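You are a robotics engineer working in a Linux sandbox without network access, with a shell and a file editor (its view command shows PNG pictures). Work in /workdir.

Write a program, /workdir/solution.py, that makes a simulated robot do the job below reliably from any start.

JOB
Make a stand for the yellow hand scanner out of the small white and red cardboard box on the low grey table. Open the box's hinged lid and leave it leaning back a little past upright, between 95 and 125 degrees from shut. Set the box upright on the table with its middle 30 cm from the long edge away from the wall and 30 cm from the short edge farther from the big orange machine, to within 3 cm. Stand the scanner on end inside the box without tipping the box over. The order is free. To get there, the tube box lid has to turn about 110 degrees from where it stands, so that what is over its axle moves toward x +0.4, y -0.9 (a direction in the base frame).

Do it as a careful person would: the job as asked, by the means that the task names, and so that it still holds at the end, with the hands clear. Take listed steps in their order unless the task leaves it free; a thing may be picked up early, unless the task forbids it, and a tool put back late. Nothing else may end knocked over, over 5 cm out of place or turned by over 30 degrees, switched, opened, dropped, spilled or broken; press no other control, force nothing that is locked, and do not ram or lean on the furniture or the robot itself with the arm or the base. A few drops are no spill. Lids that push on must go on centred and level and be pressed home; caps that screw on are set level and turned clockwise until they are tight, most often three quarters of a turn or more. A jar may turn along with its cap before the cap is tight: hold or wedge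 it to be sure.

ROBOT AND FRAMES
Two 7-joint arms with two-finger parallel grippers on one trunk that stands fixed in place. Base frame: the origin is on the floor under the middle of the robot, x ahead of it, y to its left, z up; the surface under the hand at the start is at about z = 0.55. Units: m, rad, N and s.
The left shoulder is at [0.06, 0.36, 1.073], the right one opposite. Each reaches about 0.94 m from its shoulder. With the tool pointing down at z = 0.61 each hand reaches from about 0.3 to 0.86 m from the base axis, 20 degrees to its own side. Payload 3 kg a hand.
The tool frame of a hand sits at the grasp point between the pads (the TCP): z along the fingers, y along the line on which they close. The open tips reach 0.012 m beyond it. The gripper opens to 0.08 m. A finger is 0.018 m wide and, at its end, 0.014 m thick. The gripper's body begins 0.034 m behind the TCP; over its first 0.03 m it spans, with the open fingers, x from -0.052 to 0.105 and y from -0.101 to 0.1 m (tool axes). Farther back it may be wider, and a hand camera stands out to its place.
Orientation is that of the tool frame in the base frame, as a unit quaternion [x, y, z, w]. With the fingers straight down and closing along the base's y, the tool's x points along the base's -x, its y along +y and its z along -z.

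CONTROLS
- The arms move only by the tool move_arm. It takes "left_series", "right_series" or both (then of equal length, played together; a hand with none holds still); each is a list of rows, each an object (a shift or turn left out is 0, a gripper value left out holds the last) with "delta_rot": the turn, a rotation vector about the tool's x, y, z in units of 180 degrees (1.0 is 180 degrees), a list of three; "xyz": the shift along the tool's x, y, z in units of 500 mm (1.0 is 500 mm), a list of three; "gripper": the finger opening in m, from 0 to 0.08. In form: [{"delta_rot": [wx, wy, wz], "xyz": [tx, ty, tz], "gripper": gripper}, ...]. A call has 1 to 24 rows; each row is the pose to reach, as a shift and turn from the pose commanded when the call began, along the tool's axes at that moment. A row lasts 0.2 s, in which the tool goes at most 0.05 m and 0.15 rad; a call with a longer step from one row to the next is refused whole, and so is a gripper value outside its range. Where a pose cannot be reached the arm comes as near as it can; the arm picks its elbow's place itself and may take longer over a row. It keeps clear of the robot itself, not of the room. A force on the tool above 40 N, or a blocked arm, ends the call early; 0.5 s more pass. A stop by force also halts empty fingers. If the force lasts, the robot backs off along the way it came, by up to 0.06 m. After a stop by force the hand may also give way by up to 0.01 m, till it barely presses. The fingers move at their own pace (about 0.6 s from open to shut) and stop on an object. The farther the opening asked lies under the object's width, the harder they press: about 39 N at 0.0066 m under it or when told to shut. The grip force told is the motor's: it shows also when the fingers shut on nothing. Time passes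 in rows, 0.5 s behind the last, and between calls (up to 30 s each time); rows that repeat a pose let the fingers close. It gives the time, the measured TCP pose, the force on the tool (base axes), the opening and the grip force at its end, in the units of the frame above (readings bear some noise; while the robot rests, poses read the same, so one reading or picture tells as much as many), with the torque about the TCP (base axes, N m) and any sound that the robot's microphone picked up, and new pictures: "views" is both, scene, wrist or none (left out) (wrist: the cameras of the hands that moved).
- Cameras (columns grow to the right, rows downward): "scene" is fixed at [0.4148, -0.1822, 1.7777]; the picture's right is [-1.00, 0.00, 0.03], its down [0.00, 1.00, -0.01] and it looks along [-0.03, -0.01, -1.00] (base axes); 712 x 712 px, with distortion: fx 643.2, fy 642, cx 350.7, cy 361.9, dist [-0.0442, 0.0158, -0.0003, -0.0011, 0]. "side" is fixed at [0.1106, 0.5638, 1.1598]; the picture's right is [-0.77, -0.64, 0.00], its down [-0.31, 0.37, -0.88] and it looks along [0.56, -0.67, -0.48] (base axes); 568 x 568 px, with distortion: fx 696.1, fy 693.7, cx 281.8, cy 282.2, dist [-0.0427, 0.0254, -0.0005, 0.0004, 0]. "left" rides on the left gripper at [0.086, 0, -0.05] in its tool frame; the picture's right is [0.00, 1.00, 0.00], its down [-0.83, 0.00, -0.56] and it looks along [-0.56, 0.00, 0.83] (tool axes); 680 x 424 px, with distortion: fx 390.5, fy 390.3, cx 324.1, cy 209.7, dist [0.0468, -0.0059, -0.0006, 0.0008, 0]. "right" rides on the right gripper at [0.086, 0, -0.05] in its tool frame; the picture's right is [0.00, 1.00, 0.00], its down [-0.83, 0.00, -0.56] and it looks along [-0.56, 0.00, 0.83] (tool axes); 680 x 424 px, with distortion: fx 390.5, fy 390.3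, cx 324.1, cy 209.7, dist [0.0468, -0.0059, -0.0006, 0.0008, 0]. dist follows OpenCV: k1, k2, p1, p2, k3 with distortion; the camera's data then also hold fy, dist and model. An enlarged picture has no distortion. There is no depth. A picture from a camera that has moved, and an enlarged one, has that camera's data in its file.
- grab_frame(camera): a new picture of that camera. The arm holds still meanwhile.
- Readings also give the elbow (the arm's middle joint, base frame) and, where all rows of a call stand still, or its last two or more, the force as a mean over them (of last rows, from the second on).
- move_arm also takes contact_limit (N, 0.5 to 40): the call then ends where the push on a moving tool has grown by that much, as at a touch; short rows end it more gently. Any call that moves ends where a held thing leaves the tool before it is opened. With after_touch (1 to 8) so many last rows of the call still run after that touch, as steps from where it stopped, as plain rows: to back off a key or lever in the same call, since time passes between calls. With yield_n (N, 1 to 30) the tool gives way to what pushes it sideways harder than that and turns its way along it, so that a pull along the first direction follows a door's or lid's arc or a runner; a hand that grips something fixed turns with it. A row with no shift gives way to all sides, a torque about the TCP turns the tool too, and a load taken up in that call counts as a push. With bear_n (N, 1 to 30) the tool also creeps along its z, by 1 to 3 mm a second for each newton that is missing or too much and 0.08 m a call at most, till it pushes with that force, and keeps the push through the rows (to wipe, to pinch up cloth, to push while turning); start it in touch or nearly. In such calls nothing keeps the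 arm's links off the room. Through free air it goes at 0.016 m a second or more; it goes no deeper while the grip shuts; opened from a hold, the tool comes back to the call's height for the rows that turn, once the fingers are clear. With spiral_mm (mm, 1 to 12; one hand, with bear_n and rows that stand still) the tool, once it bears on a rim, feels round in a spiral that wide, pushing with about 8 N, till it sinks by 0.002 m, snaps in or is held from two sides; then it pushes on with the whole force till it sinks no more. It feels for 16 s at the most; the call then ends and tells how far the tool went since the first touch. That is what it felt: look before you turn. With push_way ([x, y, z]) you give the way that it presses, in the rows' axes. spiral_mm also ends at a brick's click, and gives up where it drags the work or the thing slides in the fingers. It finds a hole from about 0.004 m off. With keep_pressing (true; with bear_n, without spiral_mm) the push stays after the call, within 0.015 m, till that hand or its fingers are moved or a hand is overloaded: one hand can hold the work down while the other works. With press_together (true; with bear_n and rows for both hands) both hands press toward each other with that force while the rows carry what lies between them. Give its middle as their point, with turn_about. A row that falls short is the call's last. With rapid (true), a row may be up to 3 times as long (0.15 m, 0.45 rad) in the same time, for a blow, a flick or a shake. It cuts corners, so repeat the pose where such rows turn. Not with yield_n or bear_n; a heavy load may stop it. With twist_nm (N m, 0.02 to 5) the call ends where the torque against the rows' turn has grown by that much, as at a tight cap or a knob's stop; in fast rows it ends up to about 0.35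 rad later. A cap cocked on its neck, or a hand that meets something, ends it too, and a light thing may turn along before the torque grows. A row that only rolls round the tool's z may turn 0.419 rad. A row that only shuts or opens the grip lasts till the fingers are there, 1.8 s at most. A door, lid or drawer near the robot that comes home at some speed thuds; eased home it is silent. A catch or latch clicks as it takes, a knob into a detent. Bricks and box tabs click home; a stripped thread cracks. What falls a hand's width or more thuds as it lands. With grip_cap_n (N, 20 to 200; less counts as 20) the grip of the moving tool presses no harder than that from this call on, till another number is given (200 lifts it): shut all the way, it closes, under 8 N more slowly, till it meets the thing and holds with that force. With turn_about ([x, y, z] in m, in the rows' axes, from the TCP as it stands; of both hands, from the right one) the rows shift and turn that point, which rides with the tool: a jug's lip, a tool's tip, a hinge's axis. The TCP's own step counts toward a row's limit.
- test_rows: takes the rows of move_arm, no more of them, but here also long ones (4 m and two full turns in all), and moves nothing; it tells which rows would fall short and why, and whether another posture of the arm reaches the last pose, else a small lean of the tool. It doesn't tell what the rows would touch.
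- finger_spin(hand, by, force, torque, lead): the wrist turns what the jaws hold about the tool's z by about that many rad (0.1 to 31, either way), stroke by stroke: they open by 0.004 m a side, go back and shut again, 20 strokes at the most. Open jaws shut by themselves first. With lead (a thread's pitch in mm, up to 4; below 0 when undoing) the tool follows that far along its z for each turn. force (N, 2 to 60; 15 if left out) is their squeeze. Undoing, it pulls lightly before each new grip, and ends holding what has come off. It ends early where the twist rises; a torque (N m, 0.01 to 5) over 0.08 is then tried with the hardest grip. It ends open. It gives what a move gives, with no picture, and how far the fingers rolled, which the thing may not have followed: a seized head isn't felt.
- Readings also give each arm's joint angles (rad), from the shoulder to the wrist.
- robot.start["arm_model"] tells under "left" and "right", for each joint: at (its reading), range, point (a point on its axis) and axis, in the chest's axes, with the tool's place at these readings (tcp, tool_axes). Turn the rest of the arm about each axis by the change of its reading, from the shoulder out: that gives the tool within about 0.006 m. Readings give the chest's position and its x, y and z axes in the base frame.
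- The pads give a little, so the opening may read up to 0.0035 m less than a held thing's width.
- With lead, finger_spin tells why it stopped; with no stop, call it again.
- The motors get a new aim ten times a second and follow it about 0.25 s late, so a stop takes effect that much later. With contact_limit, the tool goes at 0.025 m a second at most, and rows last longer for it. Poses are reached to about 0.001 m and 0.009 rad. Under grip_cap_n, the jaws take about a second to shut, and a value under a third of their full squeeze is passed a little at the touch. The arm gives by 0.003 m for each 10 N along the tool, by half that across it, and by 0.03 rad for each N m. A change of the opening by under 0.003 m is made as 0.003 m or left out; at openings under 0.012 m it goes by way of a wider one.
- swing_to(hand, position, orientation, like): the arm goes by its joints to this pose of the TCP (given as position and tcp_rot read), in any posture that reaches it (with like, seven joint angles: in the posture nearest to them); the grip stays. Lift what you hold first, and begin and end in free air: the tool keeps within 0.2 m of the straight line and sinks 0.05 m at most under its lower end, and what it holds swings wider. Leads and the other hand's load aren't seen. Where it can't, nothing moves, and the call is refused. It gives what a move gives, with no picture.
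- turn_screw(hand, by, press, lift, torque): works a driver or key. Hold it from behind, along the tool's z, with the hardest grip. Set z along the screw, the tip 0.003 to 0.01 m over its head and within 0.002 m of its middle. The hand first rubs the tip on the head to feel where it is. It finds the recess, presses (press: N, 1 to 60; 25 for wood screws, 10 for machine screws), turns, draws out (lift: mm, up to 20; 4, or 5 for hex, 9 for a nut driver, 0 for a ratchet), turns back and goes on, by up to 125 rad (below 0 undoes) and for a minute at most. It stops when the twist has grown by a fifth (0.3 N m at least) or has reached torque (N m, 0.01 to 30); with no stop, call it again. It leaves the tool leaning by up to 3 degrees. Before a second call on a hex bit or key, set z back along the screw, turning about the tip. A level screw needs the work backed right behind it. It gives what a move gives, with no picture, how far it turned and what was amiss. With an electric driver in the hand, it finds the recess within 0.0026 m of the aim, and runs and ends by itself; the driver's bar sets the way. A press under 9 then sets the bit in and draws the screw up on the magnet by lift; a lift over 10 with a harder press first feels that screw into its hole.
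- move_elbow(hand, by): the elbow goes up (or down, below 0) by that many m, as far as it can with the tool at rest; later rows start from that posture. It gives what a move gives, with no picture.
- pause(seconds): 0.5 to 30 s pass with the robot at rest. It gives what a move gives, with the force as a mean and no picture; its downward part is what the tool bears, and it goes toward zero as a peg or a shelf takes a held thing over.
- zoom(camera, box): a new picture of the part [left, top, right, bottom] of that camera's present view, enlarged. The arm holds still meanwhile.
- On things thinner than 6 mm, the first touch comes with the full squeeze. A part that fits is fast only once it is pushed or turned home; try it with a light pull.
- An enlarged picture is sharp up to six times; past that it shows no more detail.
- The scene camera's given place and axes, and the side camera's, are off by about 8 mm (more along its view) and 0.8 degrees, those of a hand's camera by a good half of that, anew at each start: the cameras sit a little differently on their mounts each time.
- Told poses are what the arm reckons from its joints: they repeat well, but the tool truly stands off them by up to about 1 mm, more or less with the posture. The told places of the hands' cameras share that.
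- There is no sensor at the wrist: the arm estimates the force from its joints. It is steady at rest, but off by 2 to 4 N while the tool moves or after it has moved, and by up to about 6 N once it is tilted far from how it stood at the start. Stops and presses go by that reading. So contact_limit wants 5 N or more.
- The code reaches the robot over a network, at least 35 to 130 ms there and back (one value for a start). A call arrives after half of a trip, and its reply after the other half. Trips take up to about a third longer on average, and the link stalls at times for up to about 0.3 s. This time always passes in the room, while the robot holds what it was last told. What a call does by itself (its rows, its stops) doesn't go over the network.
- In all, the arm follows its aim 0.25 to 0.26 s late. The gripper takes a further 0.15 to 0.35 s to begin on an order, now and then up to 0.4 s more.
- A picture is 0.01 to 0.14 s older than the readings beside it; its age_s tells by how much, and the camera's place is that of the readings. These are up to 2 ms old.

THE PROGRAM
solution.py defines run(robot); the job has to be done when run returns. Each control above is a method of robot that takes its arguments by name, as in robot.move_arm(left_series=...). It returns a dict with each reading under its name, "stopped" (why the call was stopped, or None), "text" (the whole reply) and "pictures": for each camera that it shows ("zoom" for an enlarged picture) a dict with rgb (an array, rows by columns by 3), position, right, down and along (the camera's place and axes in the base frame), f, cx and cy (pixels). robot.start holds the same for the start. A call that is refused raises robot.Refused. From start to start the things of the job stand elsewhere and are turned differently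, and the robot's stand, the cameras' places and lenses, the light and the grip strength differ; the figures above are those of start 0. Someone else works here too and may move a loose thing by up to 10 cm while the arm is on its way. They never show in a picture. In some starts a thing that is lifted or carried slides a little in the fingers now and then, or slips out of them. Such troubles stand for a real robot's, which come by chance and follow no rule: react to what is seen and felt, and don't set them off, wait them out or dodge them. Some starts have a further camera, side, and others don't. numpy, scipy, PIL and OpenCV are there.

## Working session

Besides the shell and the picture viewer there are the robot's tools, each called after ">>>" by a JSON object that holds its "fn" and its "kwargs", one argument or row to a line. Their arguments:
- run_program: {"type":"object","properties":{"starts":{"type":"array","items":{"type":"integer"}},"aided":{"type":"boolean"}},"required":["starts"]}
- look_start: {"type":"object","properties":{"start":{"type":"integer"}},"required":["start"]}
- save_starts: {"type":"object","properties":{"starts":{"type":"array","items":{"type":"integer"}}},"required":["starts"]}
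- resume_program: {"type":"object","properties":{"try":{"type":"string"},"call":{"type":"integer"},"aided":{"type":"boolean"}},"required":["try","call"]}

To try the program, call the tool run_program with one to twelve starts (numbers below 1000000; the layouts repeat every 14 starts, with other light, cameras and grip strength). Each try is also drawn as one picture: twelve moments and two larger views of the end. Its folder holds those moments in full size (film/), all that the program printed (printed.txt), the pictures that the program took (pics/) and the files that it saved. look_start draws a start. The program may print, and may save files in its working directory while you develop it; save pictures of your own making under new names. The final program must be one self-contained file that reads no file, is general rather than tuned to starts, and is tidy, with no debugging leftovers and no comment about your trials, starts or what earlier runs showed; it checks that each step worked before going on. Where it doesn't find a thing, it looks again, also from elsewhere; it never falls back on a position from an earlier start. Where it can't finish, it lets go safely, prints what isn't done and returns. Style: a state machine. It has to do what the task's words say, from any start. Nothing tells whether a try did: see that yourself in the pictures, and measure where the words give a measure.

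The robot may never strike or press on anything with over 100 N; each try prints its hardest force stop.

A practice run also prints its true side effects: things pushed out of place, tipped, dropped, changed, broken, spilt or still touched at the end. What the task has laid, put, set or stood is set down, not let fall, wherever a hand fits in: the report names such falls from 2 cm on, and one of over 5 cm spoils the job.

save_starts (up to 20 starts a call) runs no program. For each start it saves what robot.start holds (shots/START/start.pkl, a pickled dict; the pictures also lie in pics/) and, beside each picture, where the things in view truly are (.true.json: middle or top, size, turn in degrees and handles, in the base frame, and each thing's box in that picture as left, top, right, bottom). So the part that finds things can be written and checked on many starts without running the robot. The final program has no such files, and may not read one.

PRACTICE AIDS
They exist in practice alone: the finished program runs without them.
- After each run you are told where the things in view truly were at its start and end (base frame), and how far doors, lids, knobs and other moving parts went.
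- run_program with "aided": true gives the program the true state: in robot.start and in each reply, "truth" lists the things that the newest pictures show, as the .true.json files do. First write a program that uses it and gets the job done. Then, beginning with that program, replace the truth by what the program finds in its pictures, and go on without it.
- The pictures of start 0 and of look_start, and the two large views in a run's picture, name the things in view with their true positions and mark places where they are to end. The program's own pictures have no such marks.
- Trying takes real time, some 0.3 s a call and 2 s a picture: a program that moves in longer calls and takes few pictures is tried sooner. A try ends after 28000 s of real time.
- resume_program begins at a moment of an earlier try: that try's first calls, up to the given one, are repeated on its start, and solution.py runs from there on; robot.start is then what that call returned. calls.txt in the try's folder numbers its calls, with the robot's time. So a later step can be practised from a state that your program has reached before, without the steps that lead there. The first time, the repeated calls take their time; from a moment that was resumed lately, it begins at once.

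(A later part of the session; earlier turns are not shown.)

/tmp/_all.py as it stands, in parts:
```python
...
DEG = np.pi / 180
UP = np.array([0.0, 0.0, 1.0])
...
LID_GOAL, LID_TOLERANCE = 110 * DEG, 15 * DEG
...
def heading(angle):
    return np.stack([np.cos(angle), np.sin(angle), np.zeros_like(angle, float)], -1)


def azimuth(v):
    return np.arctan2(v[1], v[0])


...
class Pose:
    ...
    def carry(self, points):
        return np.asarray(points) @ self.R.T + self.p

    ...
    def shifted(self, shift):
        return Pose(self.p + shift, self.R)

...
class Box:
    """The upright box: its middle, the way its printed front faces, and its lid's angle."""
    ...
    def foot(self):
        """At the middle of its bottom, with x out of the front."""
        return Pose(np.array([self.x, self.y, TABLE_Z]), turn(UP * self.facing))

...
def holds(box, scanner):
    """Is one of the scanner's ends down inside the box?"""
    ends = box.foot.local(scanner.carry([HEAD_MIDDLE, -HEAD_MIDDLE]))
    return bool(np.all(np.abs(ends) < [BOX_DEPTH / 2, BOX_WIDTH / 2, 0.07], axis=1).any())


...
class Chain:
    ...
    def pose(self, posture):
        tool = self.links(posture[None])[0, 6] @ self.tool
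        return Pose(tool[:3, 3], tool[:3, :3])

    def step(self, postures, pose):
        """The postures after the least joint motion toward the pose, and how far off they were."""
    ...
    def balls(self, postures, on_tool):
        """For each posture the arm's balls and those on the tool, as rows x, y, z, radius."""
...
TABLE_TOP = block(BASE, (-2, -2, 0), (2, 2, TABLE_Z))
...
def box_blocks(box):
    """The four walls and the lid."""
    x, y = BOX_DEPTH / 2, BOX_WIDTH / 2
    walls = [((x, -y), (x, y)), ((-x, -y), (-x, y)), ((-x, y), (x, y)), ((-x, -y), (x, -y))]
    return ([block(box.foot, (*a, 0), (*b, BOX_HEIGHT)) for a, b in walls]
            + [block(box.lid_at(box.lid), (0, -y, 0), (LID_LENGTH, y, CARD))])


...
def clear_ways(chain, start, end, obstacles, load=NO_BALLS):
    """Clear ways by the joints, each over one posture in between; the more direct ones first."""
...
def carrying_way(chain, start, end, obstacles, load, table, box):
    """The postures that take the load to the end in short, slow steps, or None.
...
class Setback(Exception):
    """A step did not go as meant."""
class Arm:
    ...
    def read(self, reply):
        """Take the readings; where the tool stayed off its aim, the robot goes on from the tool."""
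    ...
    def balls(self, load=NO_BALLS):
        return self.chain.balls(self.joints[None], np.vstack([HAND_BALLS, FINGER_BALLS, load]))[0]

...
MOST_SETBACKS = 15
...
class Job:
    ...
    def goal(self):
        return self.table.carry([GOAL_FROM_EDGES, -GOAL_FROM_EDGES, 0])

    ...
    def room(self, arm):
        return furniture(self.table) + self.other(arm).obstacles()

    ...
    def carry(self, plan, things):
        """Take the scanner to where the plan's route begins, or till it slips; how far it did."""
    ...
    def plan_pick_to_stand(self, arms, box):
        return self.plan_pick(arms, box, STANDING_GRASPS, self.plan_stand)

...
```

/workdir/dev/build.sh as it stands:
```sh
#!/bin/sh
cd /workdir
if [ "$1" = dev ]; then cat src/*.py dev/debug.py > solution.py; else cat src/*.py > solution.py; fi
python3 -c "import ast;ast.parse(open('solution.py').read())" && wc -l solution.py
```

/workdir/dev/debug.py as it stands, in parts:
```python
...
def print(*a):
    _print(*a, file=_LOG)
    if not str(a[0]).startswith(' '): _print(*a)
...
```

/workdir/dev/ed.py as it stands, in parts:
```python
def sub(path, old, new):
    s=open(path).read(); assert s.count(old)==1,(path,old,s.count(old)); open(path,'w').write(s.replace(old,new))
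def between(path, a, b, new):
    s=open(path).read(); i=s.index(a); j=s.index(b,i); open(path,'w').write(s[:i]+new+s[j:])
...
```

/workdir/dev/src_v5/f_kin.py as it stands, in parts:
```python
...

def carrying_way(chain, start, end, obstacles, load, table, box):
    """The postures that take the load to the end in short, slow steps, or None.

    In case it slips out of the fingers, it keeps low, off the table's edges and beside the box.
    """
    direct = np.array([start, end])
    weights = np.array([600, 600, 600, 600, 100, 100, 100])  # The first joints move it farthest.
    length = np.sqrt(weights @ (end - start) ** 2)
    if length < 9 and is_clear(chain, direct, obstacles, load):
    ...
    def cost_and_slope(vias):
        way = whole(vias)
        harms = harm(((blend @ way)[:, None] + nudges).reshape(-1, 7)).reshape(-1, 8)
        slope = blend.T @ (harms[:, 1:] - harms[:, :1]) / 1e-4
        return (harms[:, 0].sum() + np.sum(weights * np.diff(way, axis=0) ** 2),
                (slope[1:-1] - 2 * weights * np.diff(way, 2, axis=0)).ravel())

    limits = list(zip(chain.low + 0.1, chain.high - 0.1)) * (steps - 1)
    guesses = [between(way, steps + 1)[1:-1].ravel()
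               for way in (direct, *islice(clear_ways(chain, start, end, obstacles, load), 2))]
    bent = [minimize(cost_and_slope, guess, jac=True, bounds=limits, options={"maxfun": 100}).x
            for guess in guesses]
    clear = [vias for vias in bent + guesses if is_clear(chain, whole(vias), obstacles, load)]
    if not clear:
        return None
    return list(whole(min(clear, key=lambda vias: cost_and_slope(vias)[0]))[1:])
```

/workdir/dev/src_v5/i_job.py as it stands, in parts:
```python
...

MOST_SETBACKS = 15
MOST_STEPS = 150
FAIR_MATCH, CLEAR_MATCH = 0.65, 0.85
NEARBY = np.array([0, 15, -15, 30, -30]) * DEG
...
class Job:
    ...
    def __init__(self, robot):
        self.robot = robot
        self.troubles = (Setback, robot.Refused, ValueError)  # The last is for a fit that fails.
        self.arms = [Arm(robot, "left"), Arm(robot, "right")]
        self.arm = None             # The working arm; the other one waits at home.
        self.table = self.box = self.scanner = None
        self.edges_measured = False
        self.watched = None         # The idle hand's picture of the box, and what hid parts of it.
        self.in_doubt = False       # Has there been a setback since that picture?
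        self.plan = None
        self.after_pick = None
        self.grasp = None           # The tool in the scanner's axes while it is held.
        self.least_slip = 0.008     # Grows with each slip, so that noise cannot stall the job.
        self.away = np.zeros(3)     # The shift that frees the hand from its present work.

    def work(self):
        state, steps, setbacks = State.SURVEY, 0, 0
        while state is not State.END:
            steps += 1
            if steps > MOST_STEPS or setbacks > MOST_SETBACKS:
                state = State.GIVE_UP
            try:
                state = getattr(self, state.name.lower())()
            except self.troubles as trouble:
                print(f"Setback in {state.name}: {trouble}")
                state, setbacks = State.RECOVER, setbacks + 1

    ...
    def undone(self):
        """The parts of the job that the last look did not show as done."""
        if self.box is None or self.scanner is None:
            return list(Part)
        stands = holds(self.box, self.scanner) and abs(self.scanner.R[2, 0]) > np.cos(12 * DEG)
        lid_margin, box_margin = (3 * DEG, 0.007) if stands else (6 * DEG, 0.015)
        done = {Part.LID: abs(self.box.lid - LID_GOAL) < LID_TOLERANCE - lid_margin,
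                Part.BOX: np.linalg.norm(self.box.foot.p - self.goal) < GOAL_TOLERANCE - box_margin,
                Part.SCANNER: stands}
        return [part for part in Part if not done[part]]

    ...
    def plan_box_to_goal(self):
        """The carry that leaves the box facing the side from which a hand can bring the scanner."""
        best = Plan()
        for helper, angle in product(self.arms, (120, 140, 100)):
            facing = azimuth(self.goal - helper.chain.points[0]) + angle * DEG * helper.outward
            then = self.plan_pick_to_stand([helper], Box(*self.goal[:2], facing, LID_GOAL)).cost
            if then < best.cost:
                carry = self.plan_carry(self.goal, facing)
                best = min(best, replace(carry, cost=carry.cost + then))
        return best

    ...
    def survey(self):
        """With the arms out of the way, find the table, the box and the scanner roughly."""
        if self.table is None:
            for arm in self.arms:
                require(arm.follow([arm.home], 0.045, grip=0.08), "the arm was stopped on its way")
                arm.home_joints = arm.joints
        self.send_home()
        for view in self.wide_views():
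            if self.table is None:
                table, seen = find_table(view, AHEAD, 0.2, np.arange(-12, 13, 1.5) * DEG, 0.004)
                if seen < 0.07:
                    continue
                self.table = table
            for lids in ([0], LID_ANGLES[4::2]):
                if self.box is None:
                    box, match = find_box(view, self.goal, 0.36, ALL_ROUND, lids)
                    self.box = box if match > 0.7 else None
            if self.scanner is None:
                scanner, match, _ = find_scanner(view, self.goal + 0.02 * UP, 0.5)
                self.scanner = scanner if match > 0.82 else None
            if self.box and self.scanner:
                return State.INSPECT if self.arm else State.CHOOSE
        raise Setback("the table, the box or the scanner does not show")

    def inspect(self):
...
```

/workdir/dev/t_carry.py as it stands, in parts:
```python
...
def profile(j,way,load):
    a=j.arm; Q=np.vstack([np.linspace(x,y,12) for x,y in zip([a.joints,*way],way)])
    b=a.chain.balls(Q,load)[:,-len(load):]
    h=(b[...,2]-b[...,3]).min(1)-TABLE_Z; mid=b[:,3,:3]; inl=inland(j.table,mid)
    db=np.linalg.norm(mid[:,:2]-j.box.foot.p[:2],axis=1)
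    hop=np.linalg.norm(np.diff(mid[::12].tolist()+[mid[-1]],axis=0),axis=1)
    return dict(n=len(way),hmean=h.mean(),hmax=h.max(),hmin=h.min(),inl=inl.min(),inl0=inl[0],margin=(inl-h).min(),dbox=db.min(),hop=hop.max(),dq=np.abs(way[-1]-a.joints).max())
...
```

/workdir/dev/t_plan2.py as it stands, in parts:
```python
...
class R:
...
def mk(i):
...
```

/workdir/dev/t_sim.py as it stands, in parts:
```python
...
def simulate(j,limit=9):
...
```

```bash
cd /workdir; cat > dev/t_ways.py <<'E'
import sys; sys.path.insert(0,'dev')
exec(open('dev/t_carry.py').read().split('\nif __name__')[0])
cases=pickle.load(open('/tmp/cases0.pkl','rb'))+pickle.load(open('/tmp/cases1.pkl','rb'))
part,of=int(sys.argv[1]),int(sys.argv[2])
for tag,I,hand,q0,q1,load,box in cases[part::of]:
    if len(sys.argv)>3 and not any(tag.startswith(t) for t in sys.argv[3:]): continue
    j=mk(I); j.box=Box(*box); j.arm=a=j.arms[hand=='right']; a.joints=q0
    t=time.process_time(); way=carrying_way(a.chain,q0,q1,[*j.room(a),TABLE_TOP,*box_blocks(j.box)],load,j.table,j.box); t=time.process_time()-t
    if not way: print(tag,'NO WAY'); continue
    p=profile(j,way,load)
    print(f"{tag:18s} n={p['n']:2d} hmean={p['hmean']:.3f} hmax={p['hmax']:.3f} inl={p['inl']:.3f}/{p['inl0']:.3f} margin={p['margin']:+.3f} hop={p['hop']:.3f} t={t:.1f}", '<<<' if p['hmax']>0.125 or p['inl']<min(p['inl0'],0.1)-0.005 else '',flush=True)
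E
export OMP_NUM_THREADS=1 OPENBLAS_NUM_THREADS=1
(python3 dev/t_ways.py 0 2 > /tmp/w0.txt 2>&1 &  python3 dev/t_ways.py 1 2 > /tmp/w1.txt 2>&1; wait); cat /tmp/w0.txt /tmp/w1.txt | sort -n > /tmp/ways_v5.txt; cat /tmp/ways_v5.txt
```

```text
0ldrop-STA-l       n= 6 hmean=0.045 hmax=0.114 inl=0.129/0.129 margin=+0.092 hop=0.113 t=2.1 
0lplain-STA-l      n= 6 hmean=0.045 hmax=0.114 inl=0.134/0.134 margin=+0.093 hop=0.108 t=2.2 
0lshift-STA-l      n= 6 hmean=0.047 hmax=0.114 inl=0.056/0.056 margin=+0.021 hop=0.113 t=2.2 
0rdrop-LAY-r       n= 5 hmean=0.042 hmax=0.048 inl=0.056/0.152 margin=+0.019 hop=0.083 t=1.4 <<<
0rplain-STA-r      n=10 hmean=0.043 hmax=0.114 inl=0.106/0.134 margin=+0.067 hop=0.110 t=4.1 
0rshift-STA-r      n=10 hmean=0.065 hmax=0.155 inl=0.112/0.112 margin=-0.020 hop=0.199 t=3.0 <<<
1ldrop-STA-l       n= 9 hmean=0.044 hmax=0.114 inl=0.138/0.173 margin=+0.091 hop=0.097 t=3.3 
1lplain-STA-l      n= 7 hmean=0.045 hmax=0.114 inl=0.060/0.060 margin=+0.025 hop=0.098 t=2.6 
1lshift-STA-l      n= 7 hmean=0.045 hmax=0.115 inl=0.033/0.033 margin=-0.002 hop=0.102 t=2.8 
1rplain-LAY-l      n= 6 hmean=0.039 hmax=0.041 inl=0.051/0.060 margin=+0.016 hop=0.049 t=2.3 <<<
1rshift-LAY-l      n= 6 hmean=0.040 hmax=0.047 inl=0.088/0.103 margin=+0.053 hop=0.048 t=2.3 <<<
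2ldrop-STA-l       n= 8 hmean=0.044 hmax=0.115 inl=0.119/0.119 margin=+0.084 hop=0.115 t=2.9 
2lplain-STA-l      n= 8 hmean=0.044 hmax=0.114 inl=0.076/0.076 margin=+0.041 hop=0.100 t=2.9 
2lshift-STA-l      n= 8 hmean=0.044 hmax=0.114 inl=0.122/0.122 margin=+0.084 hop=0.101 t=2.9 
2rplain-STA-r      n=10 hmean=0.072 hmax=0.200 inl=0.076/0.076 margin=-0.066 hop=0.206 t=4.0 <<<
2rshift-STA-r      n=10 hmean=0.074 hmax=0.242 inl=0.113/0.148 margin=-0.069 hop=0.247 t=4.1 <<<
3lplain-STA-l      n= 9 hmean=0.055 hmax=0.115 inl=0.041/0.041 margin=+0.006 hop=0.104 t=3.6 
3lshift-STA-l      n= 9 hmean=0.050 hmax=0.115 inl=0.034/0.034 margin=-0.001 hop=0.104 t=3.6 
3rdrop-STA-r       n= 7 hmean=0.046 hmax=0.114 inl=0.097/0.097 margin=+0.060 hop=0.119 t=2.6 
3rplain-STA-r      n= 6 hmean=0.047 hmax=0.114 inl=0.041/0.041 margin=+0.006 hop=0.113 t=2.4 
3rshift-LAY-r      n= 6 hmean=0.041 hmax=0.048 inl=0.056/0.126 margin=+0.021 hop=0.074 t=2.4 <<<
4lplain-STA-l      n= 8 hmean=0.044 hmax=0.114 inl=0.067/0.067 margin=+0.032 hop=0.106 t=3.0 
4lshift-LAY-l      n= 8 hmean=0.042 hmax=0.052 inl=0.051/0.051 margin=+0.016 hop=0.115 t=2.9 
4rdrop-LAY-r       n= 5 hmean=0.330 hmax=0.583 inl=0.035/0.293 margin=-0.438 hop=0.361 t=2.0 <<<
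4rplain-STA-r      n=10 hmean=0.042 hmax=0.114 inl=0.067/0.067 margin=+0.032 hop=0.129 t=4.0 
4rshift-STA-r      n=12 hmean=0.043 hmax=0.114 inl=0.065/0.065 margin=+0.030 hop=0.119 t=4.8 
5ldrop-STA-l       n= 6 hmean=0.051 hmax=0.114 inl=0.108/0.108 margin=+0.035 hop=0.102 t=2.4 
5lplain-STA-l      n= 9 hmean=0.043 hmax=0.114 inl=0.058/0.058 margin=+0.023 hop=0.102 t=3.5 
5lshift-LAY-l      n= 6 hmean=0.043 hmax=0.062 inl=0.077/0.111 margin=+0.040 hop=0.071 t=2.5 <<<
5rplain-STA-r      n= 8 hmean=0.082 hmax=0.239 inl=0.058/0.058 margin=-0.100 hop=0.247 t=3.5 <<<
5rshift-STA-r      n= 8 hmean=0.043 hmax=0.115 inl=0.118/0.118 margin=+0.083 hop=0.113 t=3.5 
6ldrop-STA-l       n=10 hmean=0.043 hmax=0.114 inl=0.080/0.080 margin=+0.043 hop=0.104 t=3.9 
6lplain-STA-l      n= 8 hmean=0.044 hmax=0.114 inl=0.113/0.113 margin=+0.078 hop=0.116 t=3.2 
6lshift-STA-l      n= 6 hmean=0.045 hmax=0.114 inl=0.055/0.055 margin=+0.020 hop=0.117 t=2.1 
6rdrop-STA-r       n=10 hmean=0.043 hmax=0.115 inl=0.077/0.077 margin=+0.040 hop=0.116 t=4.0 
6rplain-STA-r      n=11 hmean=0.043 hmax=0.114 inl=0.113/0.113 margin=+0.074 hop=0.104 t=3.2 
6rshift-STA-r      n=10 hmean=0.064 hmax=0.182 inl=0.077/0.167 margin=-0.019 hop=0.257 t=4.0 <<<
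7lplain-STA-l      n= 7 hmean=0.044 hmax=0.114 inl=0.092/0.093 margin=+0.050 hop=0.106 t=2.7 
7lshift-STA-l      n= 7 hmean=0.046 hmax=0.114 inl=0.093/0.093 margin=+0.055 hop=0.100 t=2.8 
7rdrop-STA-r       n=11 hmean=0.068 hmax=0.197 inl=0.124/0.136 margin=-0.055 hop=0.208 t=3.2 <<<
7rplain-LAY-r      n= 4 hmean=0.038 hmax=0.040 inl=0.051/0.093 margin=+0.016 hop=0.081 t=1.8 <<<
7rshift-LAY-r      n= 4 hmean=0.040 hmax=0.045 inl=0.056/0.142 margin=+0.021 hop=0.064 t=1.9 <<<
8ldrop-STA-l       n= 9 hmean=0.044 hmax=0.114 inl=0.091/0.091 margin=+0.056 hop=0.119 t=3.4 
8lplain-STA-l      n= 7 hmean=0.044 hmax=0.114 inl=0.060/0.060 margin=+0.025 hop=0.109 t=2.7 
8lshift-STA-l      n= 7 hmean=0.045 hmax=0.114 inl=0.020/0.020 margin=-0.015 hop=0.118 t=2.5 
8rdrop-STA-r       n= 9 hmean=0.043 hmax=0.115 inl=0.047/0.047 margin=+0.012 hop=0.131 t=3.9 
8rplain-STA-r      n=10 hmean=0.044 hmax=0.114 inl=0.060/0.060 margin=+0.025 hop=0.120 t=4.0 
8rshift-STA-r      n=10 hmean=0.045 hmax=0.114 inl=0.072/0.098 margin=+0.027 hop=0.118 t=4.1 <<<
9ldrop-STA-l       n= 9 hmean=0.044 hmax=0.114 inl=0.083/0.083 margin=+0.048 hop=0.106 t=3.0 
9lplain-STA-l      n= 8 hmean=0.044 hmax=0.114 inl=0.082/0.082 margin=+0.047 hop=0.117 t=3.0 
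9lshift-STA-l      n= 9 hmean=0.044 hmax=0.114 inl=0.042/0.042 margin=+0.007 hop=0.114 t=3.1 
9rplain-STA-r      n=11 hmean=0.043 hmax=0.114 inl=0.082/0.082 margin=+0.047 hop=0.122 t=4.0 
9rshift-STA-r      n=10 hmean=0.042 hmax=0.114 inl=0.139/0.152 margin=+0.101 hop=0.128 t=3.6 
10ldrop-STA-l      n= 8 hmean=0.044 hmax=0.114 inl=0.136/0.161 margin=+0.093 hop=0.106 t=3.0 
10lplain-STA-l     n= 7 hmean=0.045 hmax=0.115 inl=0.130/0.130 margin=+0.091 hop=0.115 t=2.7 
10lshift-STA-l     n= 7 hmean=0.045 hmax=0.115 inl=0.054/0.054 margin=+0.019 hop=0.114 t=3.1 
10rdrop-STA-r      n=10 hmean=0.066 hmax=0.180 inl=0.114/0.184 margin=-0.036 hop=0.239 t=3.0 <<<
10rplain-STA-r     n= 9 hmean=0.043 hmax=0.114 inl=0.121/0.130 margin=+0.078 hop=0.129 t=3.6 
10rshift-LAY-l     n= 4 hmean=0.041 hmax=0.047 inl=0.056/0.196 margin=+0.021 hop=0.093 t=1.1 <<<
11ldrop-STA-l      n= 6 hmean=0.046 hmax=0.114 inl=0.102/0.102 margin=+0.067 hop=0.106 t=2.3 
11lplain-STA-l     n= 7 hmean=0.044 hmax=0.114 inl=0.072/0.072 margin=+0.037 hop=0.099 t=2.7 
11lshift-STA-l     n= 7 hmean=0.046 hmax=0.114 inl=0.092/0.092 margin=+0.050 hop=0.101 t=2.7 
11rdrop-STA-r      n=10 hmean=0.042 hmax=0.114 inl=0.154/0.204 margin=+0.115 hop=0.116 t=4.1 
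11rplain-LAY-l     n= 9 hmean=0.040 hmax=0.049 inl=0.056/0.072 margin=+0.021 hop=0.071 t=3.7 <<<
11rshift-LAY-l     n= 6 hmean=0.040 hmax=0.047 inl=0.029/0.029 margin=-0.006 hop=0.072 t=2.4 
12lplain-STA-l     n= 7 hmean=0.044 hmax=0.115 inl=0.050/0.050 margin=+0.015 hop=0.107 t=3.0 
12lshift-STA-l     n= 7 hmean=0.044 hmax=0.114 inl=0.028/0.028 margin=-0.007 hop=0.106 t=2.7 
12rdrop-LAY-r      n= 8 hmean=0.058 hmax=0.084 inl=0.056/0.118 margin=+0.021 hop=0.086 t=3.1 <<<
12rplain-STA-r     n=10 hmean=0.045 hmax=0.114 inl=0.050/0.050 margin=+0.013 hop=0.112 t=3.9 
12rshift-STA-r     n=12 hmean=0.080 hmax=0.189 inl=0.048/0.048 margin=-0.076 hop=0.189 t=3.4 <<<
13ldrop-LAY-l      n= 7 hmean=0.041 hmax=0.053 inl=0.056/0.142 margin=+0.021 hop=0.089 t=2.8 <<<
13lplain-STA-l     n= 8 hmean=0.044 hmax=0.114 inl=0.141/0.157 margin=+0.094 hop=0.104 t=3.0 
13lshift-STA-l     n= 8 hmean=0.044 hmax=0.114 inl=0.131/0.182 margin=+0.092 hop=0.100 t=3.0 
13rdrop-STA-r      n=11 hmean=0.061 hmax=0.153 inl=0.130/0.137 margin=+0.034 hop=0.188 t=4.3 <<<
13rplain-STA-r     n=10 hmean=0.043 hmax=0.114 inl=0.140/0.157 margin=+0.102 hop=0.127 t=3.9 
13rshift-STA-r     n=10 hmean=0.043 hmax=0.114 inl=0.065/0.065 margin=+0.030 hop=0.124 t=3.8 
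```

```bash
cd /workdir; cat dev/ed.py; python3 - <<'E'
import sys; sys.path.insert(0,'dev')
from ed import *
sub(F,'''def carrying_way(chain''','''def ways_round(chain, start, end, load, box):
    """Two rough ways that take the load low round the box, one on either side of it."""
    direct = np.linspace(start, end, 7)
    middles = chain.balls(direct, load)[:, -len(load):, :3].mean(1) - box.foot.p
    first, last = azimuth(middles[[0, -1]].T)
    for sweep in (last - first) % (2 * np.pi) - np.array([0, 2 * np.pi]):
        shifts = 0.18 * heading(first + np.linspace(0, sweep, 7)) + 0.1 * UP - middles
        way = direct.copy()
        for k, _ in product(range(1, 6), range(4)):
            way[k] = chain.step(way[k:k + 1], chain.pose(direct[k]).shifted(shifts[k]))[0]
        yield way


def carrying_way(chain''')
sub(F,'''    guesses = [between(way, steps + 1)[1:-1].ravel()
               for way in (direct, *islice(clear_ways(chain, start, end, obstacles, load), 2))]
''','''    rough = (direct, *ways_round(chain, start, end, load, box),
             *islice(clear_ways(chain, start, end, obstacles, load), 1))
    guesses = [between(way, steps + 1)[1:-1].ravel() for way in rough]
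''')
E
export OMP_NUM_THREADS=1 OPENBLAS_NUM_THREADS=1
(python3 dev/t_ways.py 0 2 > /tmp/w0.txt 2>&1 &  python3 dev/t_ways.py 1 2 > /tmp/w1.txt 2>&1; wait); cat /tmp/w0.txt /tmp/w1.txt | sort -n > /tmp/ways_a.txt; grep -E -- '-r |<<<|NO' /tmp/ways_a.txt
```

```text
def sub(path, old, new):
    s=open(path).read(); assert s.count(old)==1,(path,old,s.count(old)); open(path,'w').write(s.replace(old,new))
def between(path, a, b, new):
    s=open(path).read(); i=s.index(a); j=s.index(b,i); open(path,'w').write(s[:i]+new+s[j:])
A,B,C,D,E,F,G,H,J=['/workdir/src/'+n+'.py' for n in 'a_head b_things c_vision d_vision2 e_vision3 f_kin g_routes h_arm i_job'.split()]
0rdrop-LAY-r       n= 5 hmean=0.042 hmax=0.048 inl=0.056/0.152 margin=+0.019 hop=0.083 t=1.9 <<<
0rplain-STA-r      n=10 hmean=0.043 hmax=0.114 inl=0.116/0.134 margin=+0.077 hop=0.108 t=5.1 
0rshift-STA-r      n=10 hmean=0.043 hmax=0.115 inl=0.112/0.112 margin=+0.076 hop=0.110 t=5.3 
1rplain-LAY-l      n= 6 hmean=0.039 hmax=0.041 inl=0.051/0.060 margin=+0.016 hop=0.049 t=2.9 <<<
1rshift-LAY-l      n= 6 hmean=0.040 hmax=0.047 inl=0.088/0.103 margin=+0.052 hop=0.048 t=2.7 <<<
2rplain-STA-r      n=10 hmean=0.042 hmax=0.114 inl=0.076/0.076 margin=+0.041 hop=0.103 t=5.3 
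2rshift-STA-r      n=10 hmean=0.042 hmax=0.114 inl=0.148/0.148 margin=+0.108 hop=0.114 t=5.0 
3rdrop-STA-r       n= 7 hmean=0.046 hmax=0.114 inl=0.097/0.097 margin=+0.060 hop=0.119 t=3.5 
3rplain-STA-r      n= 6 hmean=0.047 hmax=0.114 inl=0.041/0.041 margin=+0.006 hop=0.113 t=2.8 
3rshift-LAY-r      n= 6 hmean=0.041 hmax=0.048 inl=0.056/0.126 margin=+0.021 hop=0.074 t=3.3 <<<
4rdrop-LAY-r       n= 5 hmean=0.039 hmax=0.050 inl=0.035/0.293 margin=+0.000 hop=0.161 t=2.9 <<<
4rplain-STA-r      n=10 hmean=0.042 hmax=0.114 inl=0.067/0.067 margin=+0.032 hop=0.129 t=5.2 
4rshift-STA-r      n=12 hmean=0.042 hmax=0.114 inl=0.065/0.065 margin=+0.030 hop=0.121 t=5.8 
5lshift-LAY-l      n= 6 hmean=0.043 hmax=0.062 inl=0.077/0.111 margin=+0.040 hop=0.071 t=3.1 <<<
5rplain-STA-r      n= 8 hmean=0.043 hmax=0.115 inl=0.058/0.058 margin=+0.023 hop=0.109 t=4.3 
5rshift-STA-r      n= 8 hmean=0.043 hmax=0.115 inl=0.118/0.118 margin=+0.083 hop=0.113 t=4.4 
6rdrop-STA-r       n=10 hmean=0.043 hmax=0.115 inl=0.077/0.077 margin=+0.040 hop=0.116 t=5.0 
6rplain-STA-r      n=11 hmean=0.043 hmax=0.114 inl=0.113/0.113 margin=+0.074 hop=0.104 t=5.9 
6rshift-STA-r      n=10 hmean=0.043 hmax=0.115 inl=0.113/0.167 margin=+0.075 hop=0.115 t=4.9 
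7rdrop-STA-r       n=11 hmean=0.042 hmax=0.115 inl=0.136/0.136 margin=+0.096 hop=0.102 t=5.7 
7rplain-LAY-r      n= 4 hmean=0.038 hmax=0.040 inl=0.051/0.093 margin=+0.016 hop=0.081 t=2.3 <<<
7rshift-LAY-r      n= 4 hmean=0.040 hmax=0.045 inl=0.056/0.142 margin=+0.021 hop=0.064 t=2.2 <<<
8rdrop-STA-r       n= 9 hmean=0.043 hmax=0.115 inl=0.047/0.047 margin=+0.012 hop=0.131 t=5.0 
8rplain-STA-r      n=10 hmean=0.044 hmax=0.114 inl=0.060/0.060 margin=+0.024 hop=0.125 t=5.3 
8rshift-STA-r      n=10 hmean=0.045 hmax=0.114 inl=0.072/0.098 margin=+0.027 hop=0.118 t=5.2 <<<
9rplain-STA-r      n=11 hmean=0.043 hmax=0.114 inl=0.082/0.082 margin=+0.047 hop=0.122 t=5.5 
9rshift-STA-r      n=10 hmean=0.042 hmax=0.114 inl=0.139/0.152 margin=+0.101 hop=0.128 t=4.9 
10rdrop-STA-r      n=10 hmean=0.043 hmax=0.114 inl=0.126/0.184 margin=+0.082 hop=0.123 t=5.0 
10rplain-STA-r     n= 9 hmean=0.043 hmax=0.114 inl=0.109/0.130 margin=+0.070 hop=0.117 t=4.5 
10rshift-LAY-l     n= 4 hmean=0.041 hmax=0.047 inl=0.056/0.196 margin=+0.021 hop=0.093 t=1.5 <<<
11rdrop-STA-r      n=10 hmean=0.042 hmax=0.114 inl=0.153/0.204 margin=+0.114 hop=0.115 t=5.3 
11rplain-LAY-l     n= 9 hmean=0.040 hmax=0.049 inl=0.056/0.072 margin=+0.021 hop=0.071 t=4.4 <<<
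12rdrop-LAY-r      n= 8 hmean=0.057 hmax=0.083 inl=0.056/0.118 margin=+0.021 hop=0.086 t=3.9 <<<
12rplain-STA-r     n=10 hmean=0.045 hmax=0.114 inl=0.050/0.050 margin=+0.013 hop=0.112 t=4.9 
12rshift-STA-r     n=12 hmean=0.054 hmax=0.114 inl=0.048/0.048 margin=-0.009 hop=0.116 t=6.2 
13ldrop-LAY-l      n= 7 hmean=0.041 hmax=0.053 inl=0.056/0.142 margin=+0.021 hop=0.089 t=3.6 <<<
13rdrop-STA-r      n=11 hmean=0.056 hmax=0.135 inl=0.113/0.137 margin=+0.016 hop=0.224 t=5.3 <<<
13rplain-STA-r     n=10 hmean=0.043 hmax=0.114 inl=0.141/0.157 margin=+0.103 hop=0.128 t=5.2 
13rshift-STA-r     n=10 hmean=0.043 hmax=0.114 inl=0.065/0.065 margin=+0.030 hop=0.124 t=5.0 
```

```bash
cd /workdir; export OMP_NUM_THREADS=1 OPENBLAS_NUM_THREADS=1
cat > dev/t_plain.py <<'E'
import sys; sys.path.insert(0,'dev')
exec(open('dev/t_sim.py').read().split('\nif __name__')[0])
for k in range(14):
    j=mk(k); t=time.time(); seq=simulate(j); print(k,*seq,'front-dist %.2f'%np.linalg.norm(j.scanner.p-j.box.foot.carry([0.1,0,0])),'%.0fs'%(time.time()-t),flush=True)
E
SRC=/workdir/dev/src_v5 python3 dev/t_plain.py > /tmp/p5.txt &
sleep 3
python3 - <<'E'
import sys; sys.path.insert(0,'dev')
from ed import *
sub(J,'''        """The carry that leaves the box facing the side from which a hand can bring the scanner."""
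''','''        """The carry that leaves the box facing the side from which the scanner comes best."""
''')
sub(J,'''            then = self.plan_pick_to_stand([helper], Box(*self.goal[:2], facing, LID_GOAL)).cost
''','''            then = (self.plan_pick_to_stand([helper], Box(*self.goal[:2], facing, LID_GOAL)).cost
                    + 2.5 * np.linalg.norm(self.goal + 0.1 * heading(facing) - self.scanner.p))
''')
sub(J,'''        if self.box is None or self.scanner is None:
            return list(Part)
        stands = holds(self.box, self.scanner) and abs(self.scanner.R[2, 0]) > np.cos(12 * DEG)
''','''        if self.box is None:
            return list(Part)
        stands = (self.scanner is not None and holds(self.box, self.scanner)
                  and abs(self.scanner.R[2, 0]) > np.cos(12 * DEG))
''')
sub(J,'''MOST_SETBACKS = 15
MOST_STEPS = 150
''','''MOST_STEPS, MOST_SETBACKS, MOST_VAIN_SURVEYS = 150, 15, 3
''')
sub(J,'''        self.edges_measured = False
''','''        self.edges_measured = False
        self.vain_surveys = 0
''')
sub(J,'''            if steps > MOST_STEPS or setbacks > MOST_SETBACKS:
''','''            if (steps > MOST_STEPS or setbacks > MOST_SETBACKS
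                    or self.vain_surveys >= MOST_VAIN_SURVEYS):
''')
sub(J,'''        raise Setback("the table, the box or the scanner does not show")
''','''        self.vain_surveys += 1
        raise Setback("the table, the box or the scanner does not show")
''')
E
python3 dev/t_plain.py > /tmp/p6.txt; wait; paste -d'|' /tmp/p5.txt /tmp/p6.txt | column -t -s'|'
```

```text
bash: column: command not found
```

```bash
paste -d'|' /tmp/p5.txt /tmp/p6.txt | awk -F'|' '{printf "%-80s | %s\n",$1,$2}'
```

```text
0 OPEN-r0.5t40 MOVE-r1.7 STAND-l1.3 front-dist 0.13 10s                          | 0 OPEN-r0.5t40 MOVE-r2.0 STAND-l1.4 front-dist 0.11 10s
1 OPEN-l0.5t40 MOVE-l1.6 STAND-l0.8 front-dist 0.14 5s                           | 1 OPEN-l0.5t40 MOVE-l1.9 STAND-l0.8 front-dist 0.14 5s
2 OPEN-r0.5t40 MOVE-r2.0 STAND-r1.5 front-dist 0.33 9s                           | 2 OPEN-r0.5t40 MOVE-r2.5 STAND-l1.5 front-dist 0.14 9s
3 OPEN-r0.7t40 MOVE-r1.6 STAND-r0.8 front-dist 0.26 8s                           | 3 OPEN-r0.7t40 MOVE-r2.2 STAND-r0.8 front-dist 0.26 8s
4 OPEN-r0.6t40 MOVE-r1.7 STAND-r1.2 front-dist 0.33 9s                           | 4 OPEN-r0.6t40 MOVE-r2.5 STAND-l1.5 front-dist 0.23 9s
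5 OPEN-r1.2t22 MOVE-r1.4 STAND-r0.9 front-dist 0.36 10s                          | 5 OPEN-r1.2t22 MOVE-r2.2 STAND-l1.1 front-dist 0.20 10s
6 DRAG-r1.0 OPEN-r0.3t40 MOVE-r1.2 STAND-r0.8 front-dist 0.23 12s                | 6 DRAG-r1.0 OPEN-r0.3t40 MOVE-r1.8 STAND-r0.8 front-dist 0.23 11s
7 OPEN-r0.4t40 MOVE-r2.5 STAND-l2.1 front-dist 0.10 3s                           | 7 OPEN-r0.4t40 MOVE-r2.7 STAND-l2.1 front-dist 0.10 3s
8 DRAG-l0.9 OPEN-r0.5t40 MOVE-r1.4 STAND-l1.0 front-dist 0.27 10s                | 8 DRAG-l0.9 OPEN-r0.5t40 MOVE-r2.0 STAND-l1.0 front-dist 0.27 10s
9 OPEN-r1.1t30 MOVE-r1.9 STAND-r1.6 front-dist 0.30 5s                           | 9 OPEN-r1.1t30 MOVE-r2.7 STAND-r1.6 front-dist 0.30 5s
10 OPEN-l0.6t40 MOVE-l1.2 STAND-l0.5 front-dist 0.19 9s                          | 10 OPEN-l0.6t40 MOVE-l1.6 STAND-l0.5 front-dist 0.16 9s
11 OPEN-l0.5t40 MOVE-l2.3 STAND-l1.8 front-dist 0.12 3s                          | 11 OPEN-l0.5t40 MOVE-l2.7 STAND-l1.8 front-dist 0.12 3s
12 OPEN-r1.7t22 MOVE-r1.6 STAND-l1.0 front-dist 0.26 8s                          | 12 OPEN-r1.7t22 MOVE-r2.2 STAND-l1.0 front-dist 0.26 8s
13 OPEN-r0.5t40 MOVE-r1.5 STAND-r1.1 front-dist 0.26 10s                         | 13 OPEN-r0.5t40 MOVE-r2.1 STAND-r1.1 front-dist 0.26 9s
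```

```bash
cd /workdir; sh dev/build.sh dev; sed -i 's/+ 2.5 \* np.linalg.norm(self.goal + 0.1/+ 0.0 * np.linalg.norm(self.goal + 0.1/' solution.py; grep -n "0.0 \* np.linalg" solution.py
```

```text
1864 solution.py
1549:                    + 0.0 * np.linalg.norm(self.goal + 0.1 * heading(facing) - self.scanner.p))
```

>>> {"fn": "run_program", "kwargs": {
  "starts": [114,5,19,4],
  "aided": true
}}

```text
start 114: the program ran to its end; ended at 203 s after 121 calls; force stops 0; side effects: none; picture: runs/038_start114/film.png
truly, at the start (base frame, m): tube box lid middle [0.505, -0.034, 0.646], turned to -0.0 degrees (shut 0.0, open 150.0); tube box middle [0.504, -0.033, 0.597], turned 55.0 degrees; low table top [0.65, -0.18, 0.55], turned 180.0 degrees; hand scanner middle [0.61, 0.177, 0.568], turned -9.0 degrees; banded blank bundle middle [0.839, -0.438, 0.966], turned -87.0 degrees; banded blank bundle middle [0.838, -0.463, 0.902], turned -94.0 degrees; banded blank bundle middle [0.831, -0.44, 1.03], turned -88.0 degrees; banded blank bundle middle [0.838, -0.458, 0.838], turned -92.0 degrees; scanner button middle [0.615, 0.176, 0.582], slid to -0.0 (shut 0.0, open 0.003); banded blank bundle middle [0.83, -0.467, 0.774], turned -90.0 degrees; banded blank bundle middle [0.834, -0.433, 1.094], turned -87.0 degrees; banded blank bundle middle [0.47, -0.405, 0.587], turned -102.0 degrees; banded blank bundle middle [0.84, -0.458, 0.71], turned -90.0 degrees; banded blank bundle middle [0.829, -0.461, 0.646], turned -93.0 degrees
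truly, at the end (base frame, m): tube box lid middle [0.653, 0.024, 0.696], turned to 110.6 degrees (shut 0.0, open 150.0); tube box middle [0.65, -0.05, 0.597], turned -2.0 degrees; low table top [0.65, -0.18, 0.55], turned 180.0 degrees; hand scanner middle [0.651, -0.053, 0.632], turned -93.0 degrees; tubebox top [0.65, -0.05, 0.553], turned -2.0 degrees; tube filler air valve middle [0.33, -0.866, 0.934], turned to 90.0 degrees (shut 0.0, open 90.0); banded blank bundle middle [0.45, -0.825, 0.745], turned -176.0 degrees; banded blank bundle middle [0.47, -0.405, 0.587], turned -102.0 degrees; banded blank bundle middle [0.831, -0.44, 1.03], turned -88.0 degrees; banded blank bundle middle [0.839, -0.438, 0.966], turned -87.0 degrees; banded blank bundle middle [0.834, -0.433, 1.094], turned -87.0 degrees
truly, parts that move: tube box lid turns from 0 (shut) to 150 (open) degrees: -0 at the start, -0 to 110.6 on the way, 110.6 at the end; scanner button slides from 0 (shut) to 3 (open) mm: -0 at the start, -0 to -0 on the way, -0 at the end; tube filler air valve turns from 0 (shut) to 90 (open) degrees: 90 at the start, 90 to 90 on the way, 90 at the end
Done: the scanner stands in the open box, and the box is at its place.

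start 5: the program ran to its end; ended at 197 s after 123 calls; force stops 0; side effects: none; picture: runs/038_start5/film.png
truly, at the start (base frame, m): tube box lid middle [0.578, -0.216, 0.646], turned to -0.0 degrees (shut 0.0, open 150.0); tube box middle [0.579, -0.216, 0.597], turned -75.0 degrees; low table top [0.65, -0.23, 0.55], turned -180.0 degrees; hand scanner middle [0.475, 0.123, 0.568], turned 73.0 degrees; banded blank bundle middle [0.47, -0.455, 0.587], turned -102.0 degrees; banded blank bundle middle [0.838, -0.507, 0.838], turned -92.0 degrees; banded blank bundle middle [0.839, -0.513, 0.902], turned -94.0 degrees; banded blank bundle middle [0.839, -0.487, 0.966], turned -87.0 degrees; banded blank bundle middle [0.83, -0.517, 0.774], turned -90.0 degrees; banded blank bundle middle [0.831, -0.489, 1.03], turned -88.0 degrees; banded blank bundle middle [0.84, -0.508, 0.71], turned -90.0 degrees; banded blank bundle middle [0.835, -0.483, 1.094], turned -87.0 degrees; scanner button middle [0.477, 0.128, 0.582], slid to -0.0 (shut 0.0, open 0.003); banded blank bundle middle [0.829, -0.51, 0.646], turned -93.0 degrees; banded blank bundle middle [0.834, -0.523, 0.582], turned -88.0 degrees
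truly, at the end (base frame, m): tube box lid middle [0.66, -0.033, 0.698], turned to 104.9 degrees (shut 0.0, open 150.0); tube box middle [0.652, -0.101, 0.597], turned -7.0 degrees; low table top [0.65, -0.23, 0.55], turned -180.0 degrees; hand scanner middle [0.652, -0.104, 0.632], turned -97.0 degrees; tubebox top [0.652, -0.101, 0.553], turned -7.0 degrees; banded blank bundle middle [0.47, -0.455, 0.587], turned -102.0 degrees; tube filler air valve middle [0.33, -0.915, 0.934], turned to 90.0 degrees (shut 0.0, open 90.0); banded blank bundle middle [0.831, -0.489, 1.03], turned -88.0 degrees; banded blank bundle middle [0.839, -0.487, 0.966], turned -87.0 degrees; banded blank bundle middle [0.835, -0.483, 1.094], turned -87.0 degrees; banded blank bundle middle [0.839, -0.513, 0.902], turned -94.0 degrees
truly, parts that move: tube box lid turns from 0 (shut) to 150 (open) degrees: -0 at the start, -0 to 104.9 on the way, 104.9 at the end; scanner button slides from 0 (shut) to 3 (open) mm: -0 at the start, -0 to -0 on the way, -0 at the end; tube filler air valve turns from 0 (shut) to 90 (open) degrees: 90 at the start, 90 to 90 on the way, 90 at the end
Done: the scanner stands in the open box, and the box is at its place.

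start 19: the program ran to its end; ended at 214 s after 134 calls; force stops 0; side effects: none; picture: runs/038_start19/film.png
truly, at the start (base frame, m): tube box lid middle [0.578, -0.216, 0.646], turned to -0.0 degrees (shut 0.0, open 150.0); tube box middle [0.579, -0.216, 0.597], turned -75.0 degrees; low table top [0.65, -0.23, 0.55], turned -180.0 degrees; hand scanner middle [0.475, 0.123, 0.568], turned 73.0 degrees; scanner button middle [0.477, 0.128, 0.582], slid to -0.0 (shut 0.0, open 0.003); banded blank bundle middle [0.47, -0.455, 0.587], turned -102.0 degrees; banded blank bundle middle [0.839, -0.487, 0.966], turned -87.0 degrees; banded blank bundle middle [0.831, -0.489, 1.03], turned -88.0 degrees; banded blank bundle middle [0.839, -0.513, 0.902], turned -94.0 degrees; banded blank bundle middle [0.838, -0.507, 0.838], turned -92.0 degrees; banded blank bundle middle [0.835, -0.483, 1.094], turned -87.0 degrees; banded blank bundle middle [0.83, -0.517, 0.774], turned -90.0 degrees
truly, at the end (base frame, m): tube box lid middle [0.656, -0.03, 0.698], turned to 104.7 degrees (shut 0.0, open 150.0); tube box middle [0.649, -0.099, 0.597], turned -6.0 degrees; low table top [0.65, -0.23, 0.55], turned -180.0 degrees; hand scanner middle [0.648, -0.102, 0.632], turned -96.0 degrees; tubebox top [0.649, -0.099, 0.553], turned -6.0 degrees; banded blank bundle middle [0.47, -0.455, 0.587], turned -102.0 degrees; tube filler air valve middle [0.33, -0.915, 0.934], turned to 90.0 degrees (shut 0.0, open 90.0); banded blank bundle middle [0.831, -0.489, 1.03], turned -88.0 degrees; banded blank bundle middle [0.839, -0.487, 0.966], turned -87.0 degrees; banded blank bundle middle [0.835, -0.483, 1.094], turned -87.0 degrees; banded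 blank bundle middle [0.839, -0.513, 0.902], turned -94.0 degrees
truly, parts that move: tube box lid turns from 0 (shut) to 150 (open) degrees: -0 at the start, -0 to 104.7 on the way, 104.7 at the end; scanner button slides from 0 (shut) to 3 (open) mm: -0 at the start, -0 to -0 on the way, -0 at the end; tube filler air valve turns from 0 (shut) to 90 (open) degrees: 90 at the start, 90 to 90 on the way, 90 at the end
Setback in STAND_SCANNER: the hand was stopped with the scanner
Done: the scanner stands in the open box, and the box is at its place.

start 4: the program ran to its end; ended at 196 s after 119 calls; force stops 0; side effects: none; picture: runs/038_start4/film.png
truly, at the start (base frame, m): tube box lid middle [0.641, -0.252, 0.646], turned to -0.0 degrees (shut 0.0, open 150.0); tube box middle [0.642, -0.253, 0.597], turned -130.0 degrees; low table top [0.55, -0.28, 0.55], turned -180.0 degrees; hand scanner middle [0.378, 0.068, 0.568], turned 47.0 degrees; banded blank bundle middle [0.739, -0.537, 0.966], turned -87.0 degrees; banded blank bundle middle [0.731, -0.539, 1.03], turned -88.0 degrees; banded blank bundle middle [0.739, -0.563, 0.902], turned -94.0 degrees; banded blank bundle middle [0.738, -0.557, 0.838], turned -92.0 degrees; banded blank bundle middle [0.735, -0.533, 1.094], turned -87.0 degrees; banded blank bundle middle [0.73, -0.567, 0.774], turned -90.0 degrees; banded blank bundle middle [0.74, -0.558, 0.71], turned -90.0 degrees; banded blank bundle middle [0.37, -0.505, 0.587], turned -102.0 degrees; banded blank bundle middle [0.729, -0.56, 0.646], turned -93.0 degrees; scanner button middle [0.381, 0.072, 0.582], slid to -0.0 (shut 0.0, open 0.003)
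truly, at the end (base frame, m): tube box lid middle [0.584, -0.083, 0.697], turned to 110.2 degrees (shut 0.0, open 150.0); tube box middle [0.551, -0.149, 0.597], turned -27.0 degrees; low table top [0.55, -0.28, 0.55], turned -180.0 degrees; hand scanner middle [0.545, -0.16, 0.632], turned -117.0 degrees; tubebox top [0.551, -0.149, 0.553], turned -27.0 degrees; banded blank bundle middle [0.731, -0.539, 1.03], turned -88.0 degrees; banded blank bundle middle [0.739, -0.537, 0.966], turned -87.0 degrees; banded blank bundle middle [0.735, -0.533, 1.094], turned -87.0 degrees; banded blank bundle middle [0.739, -0.563, 0.902], turned -94.0 degrees; banded blank bundle middle [0.738, -0.557, 0.838], turned -92.0 degrees; banded blank bundle middle [0.73, -0.567, 0.774], turned -90.0 degrees; banded blank bundle middle [0.37, -0.505, 0.587], turned -102.0 degrees
truly, parts that move: tube box lid turns from 0 (shut) to 150 (open) degrees: -0 at the start, -0 to 110.2 on the way, 110.2 at the end; scanner button slides from 0 (shut) to 3 (open) mm: -0 at the start, -0 to -0 on the way, -0 at the end
Done: the scanner stands in the open box, and the box is at its place.
```

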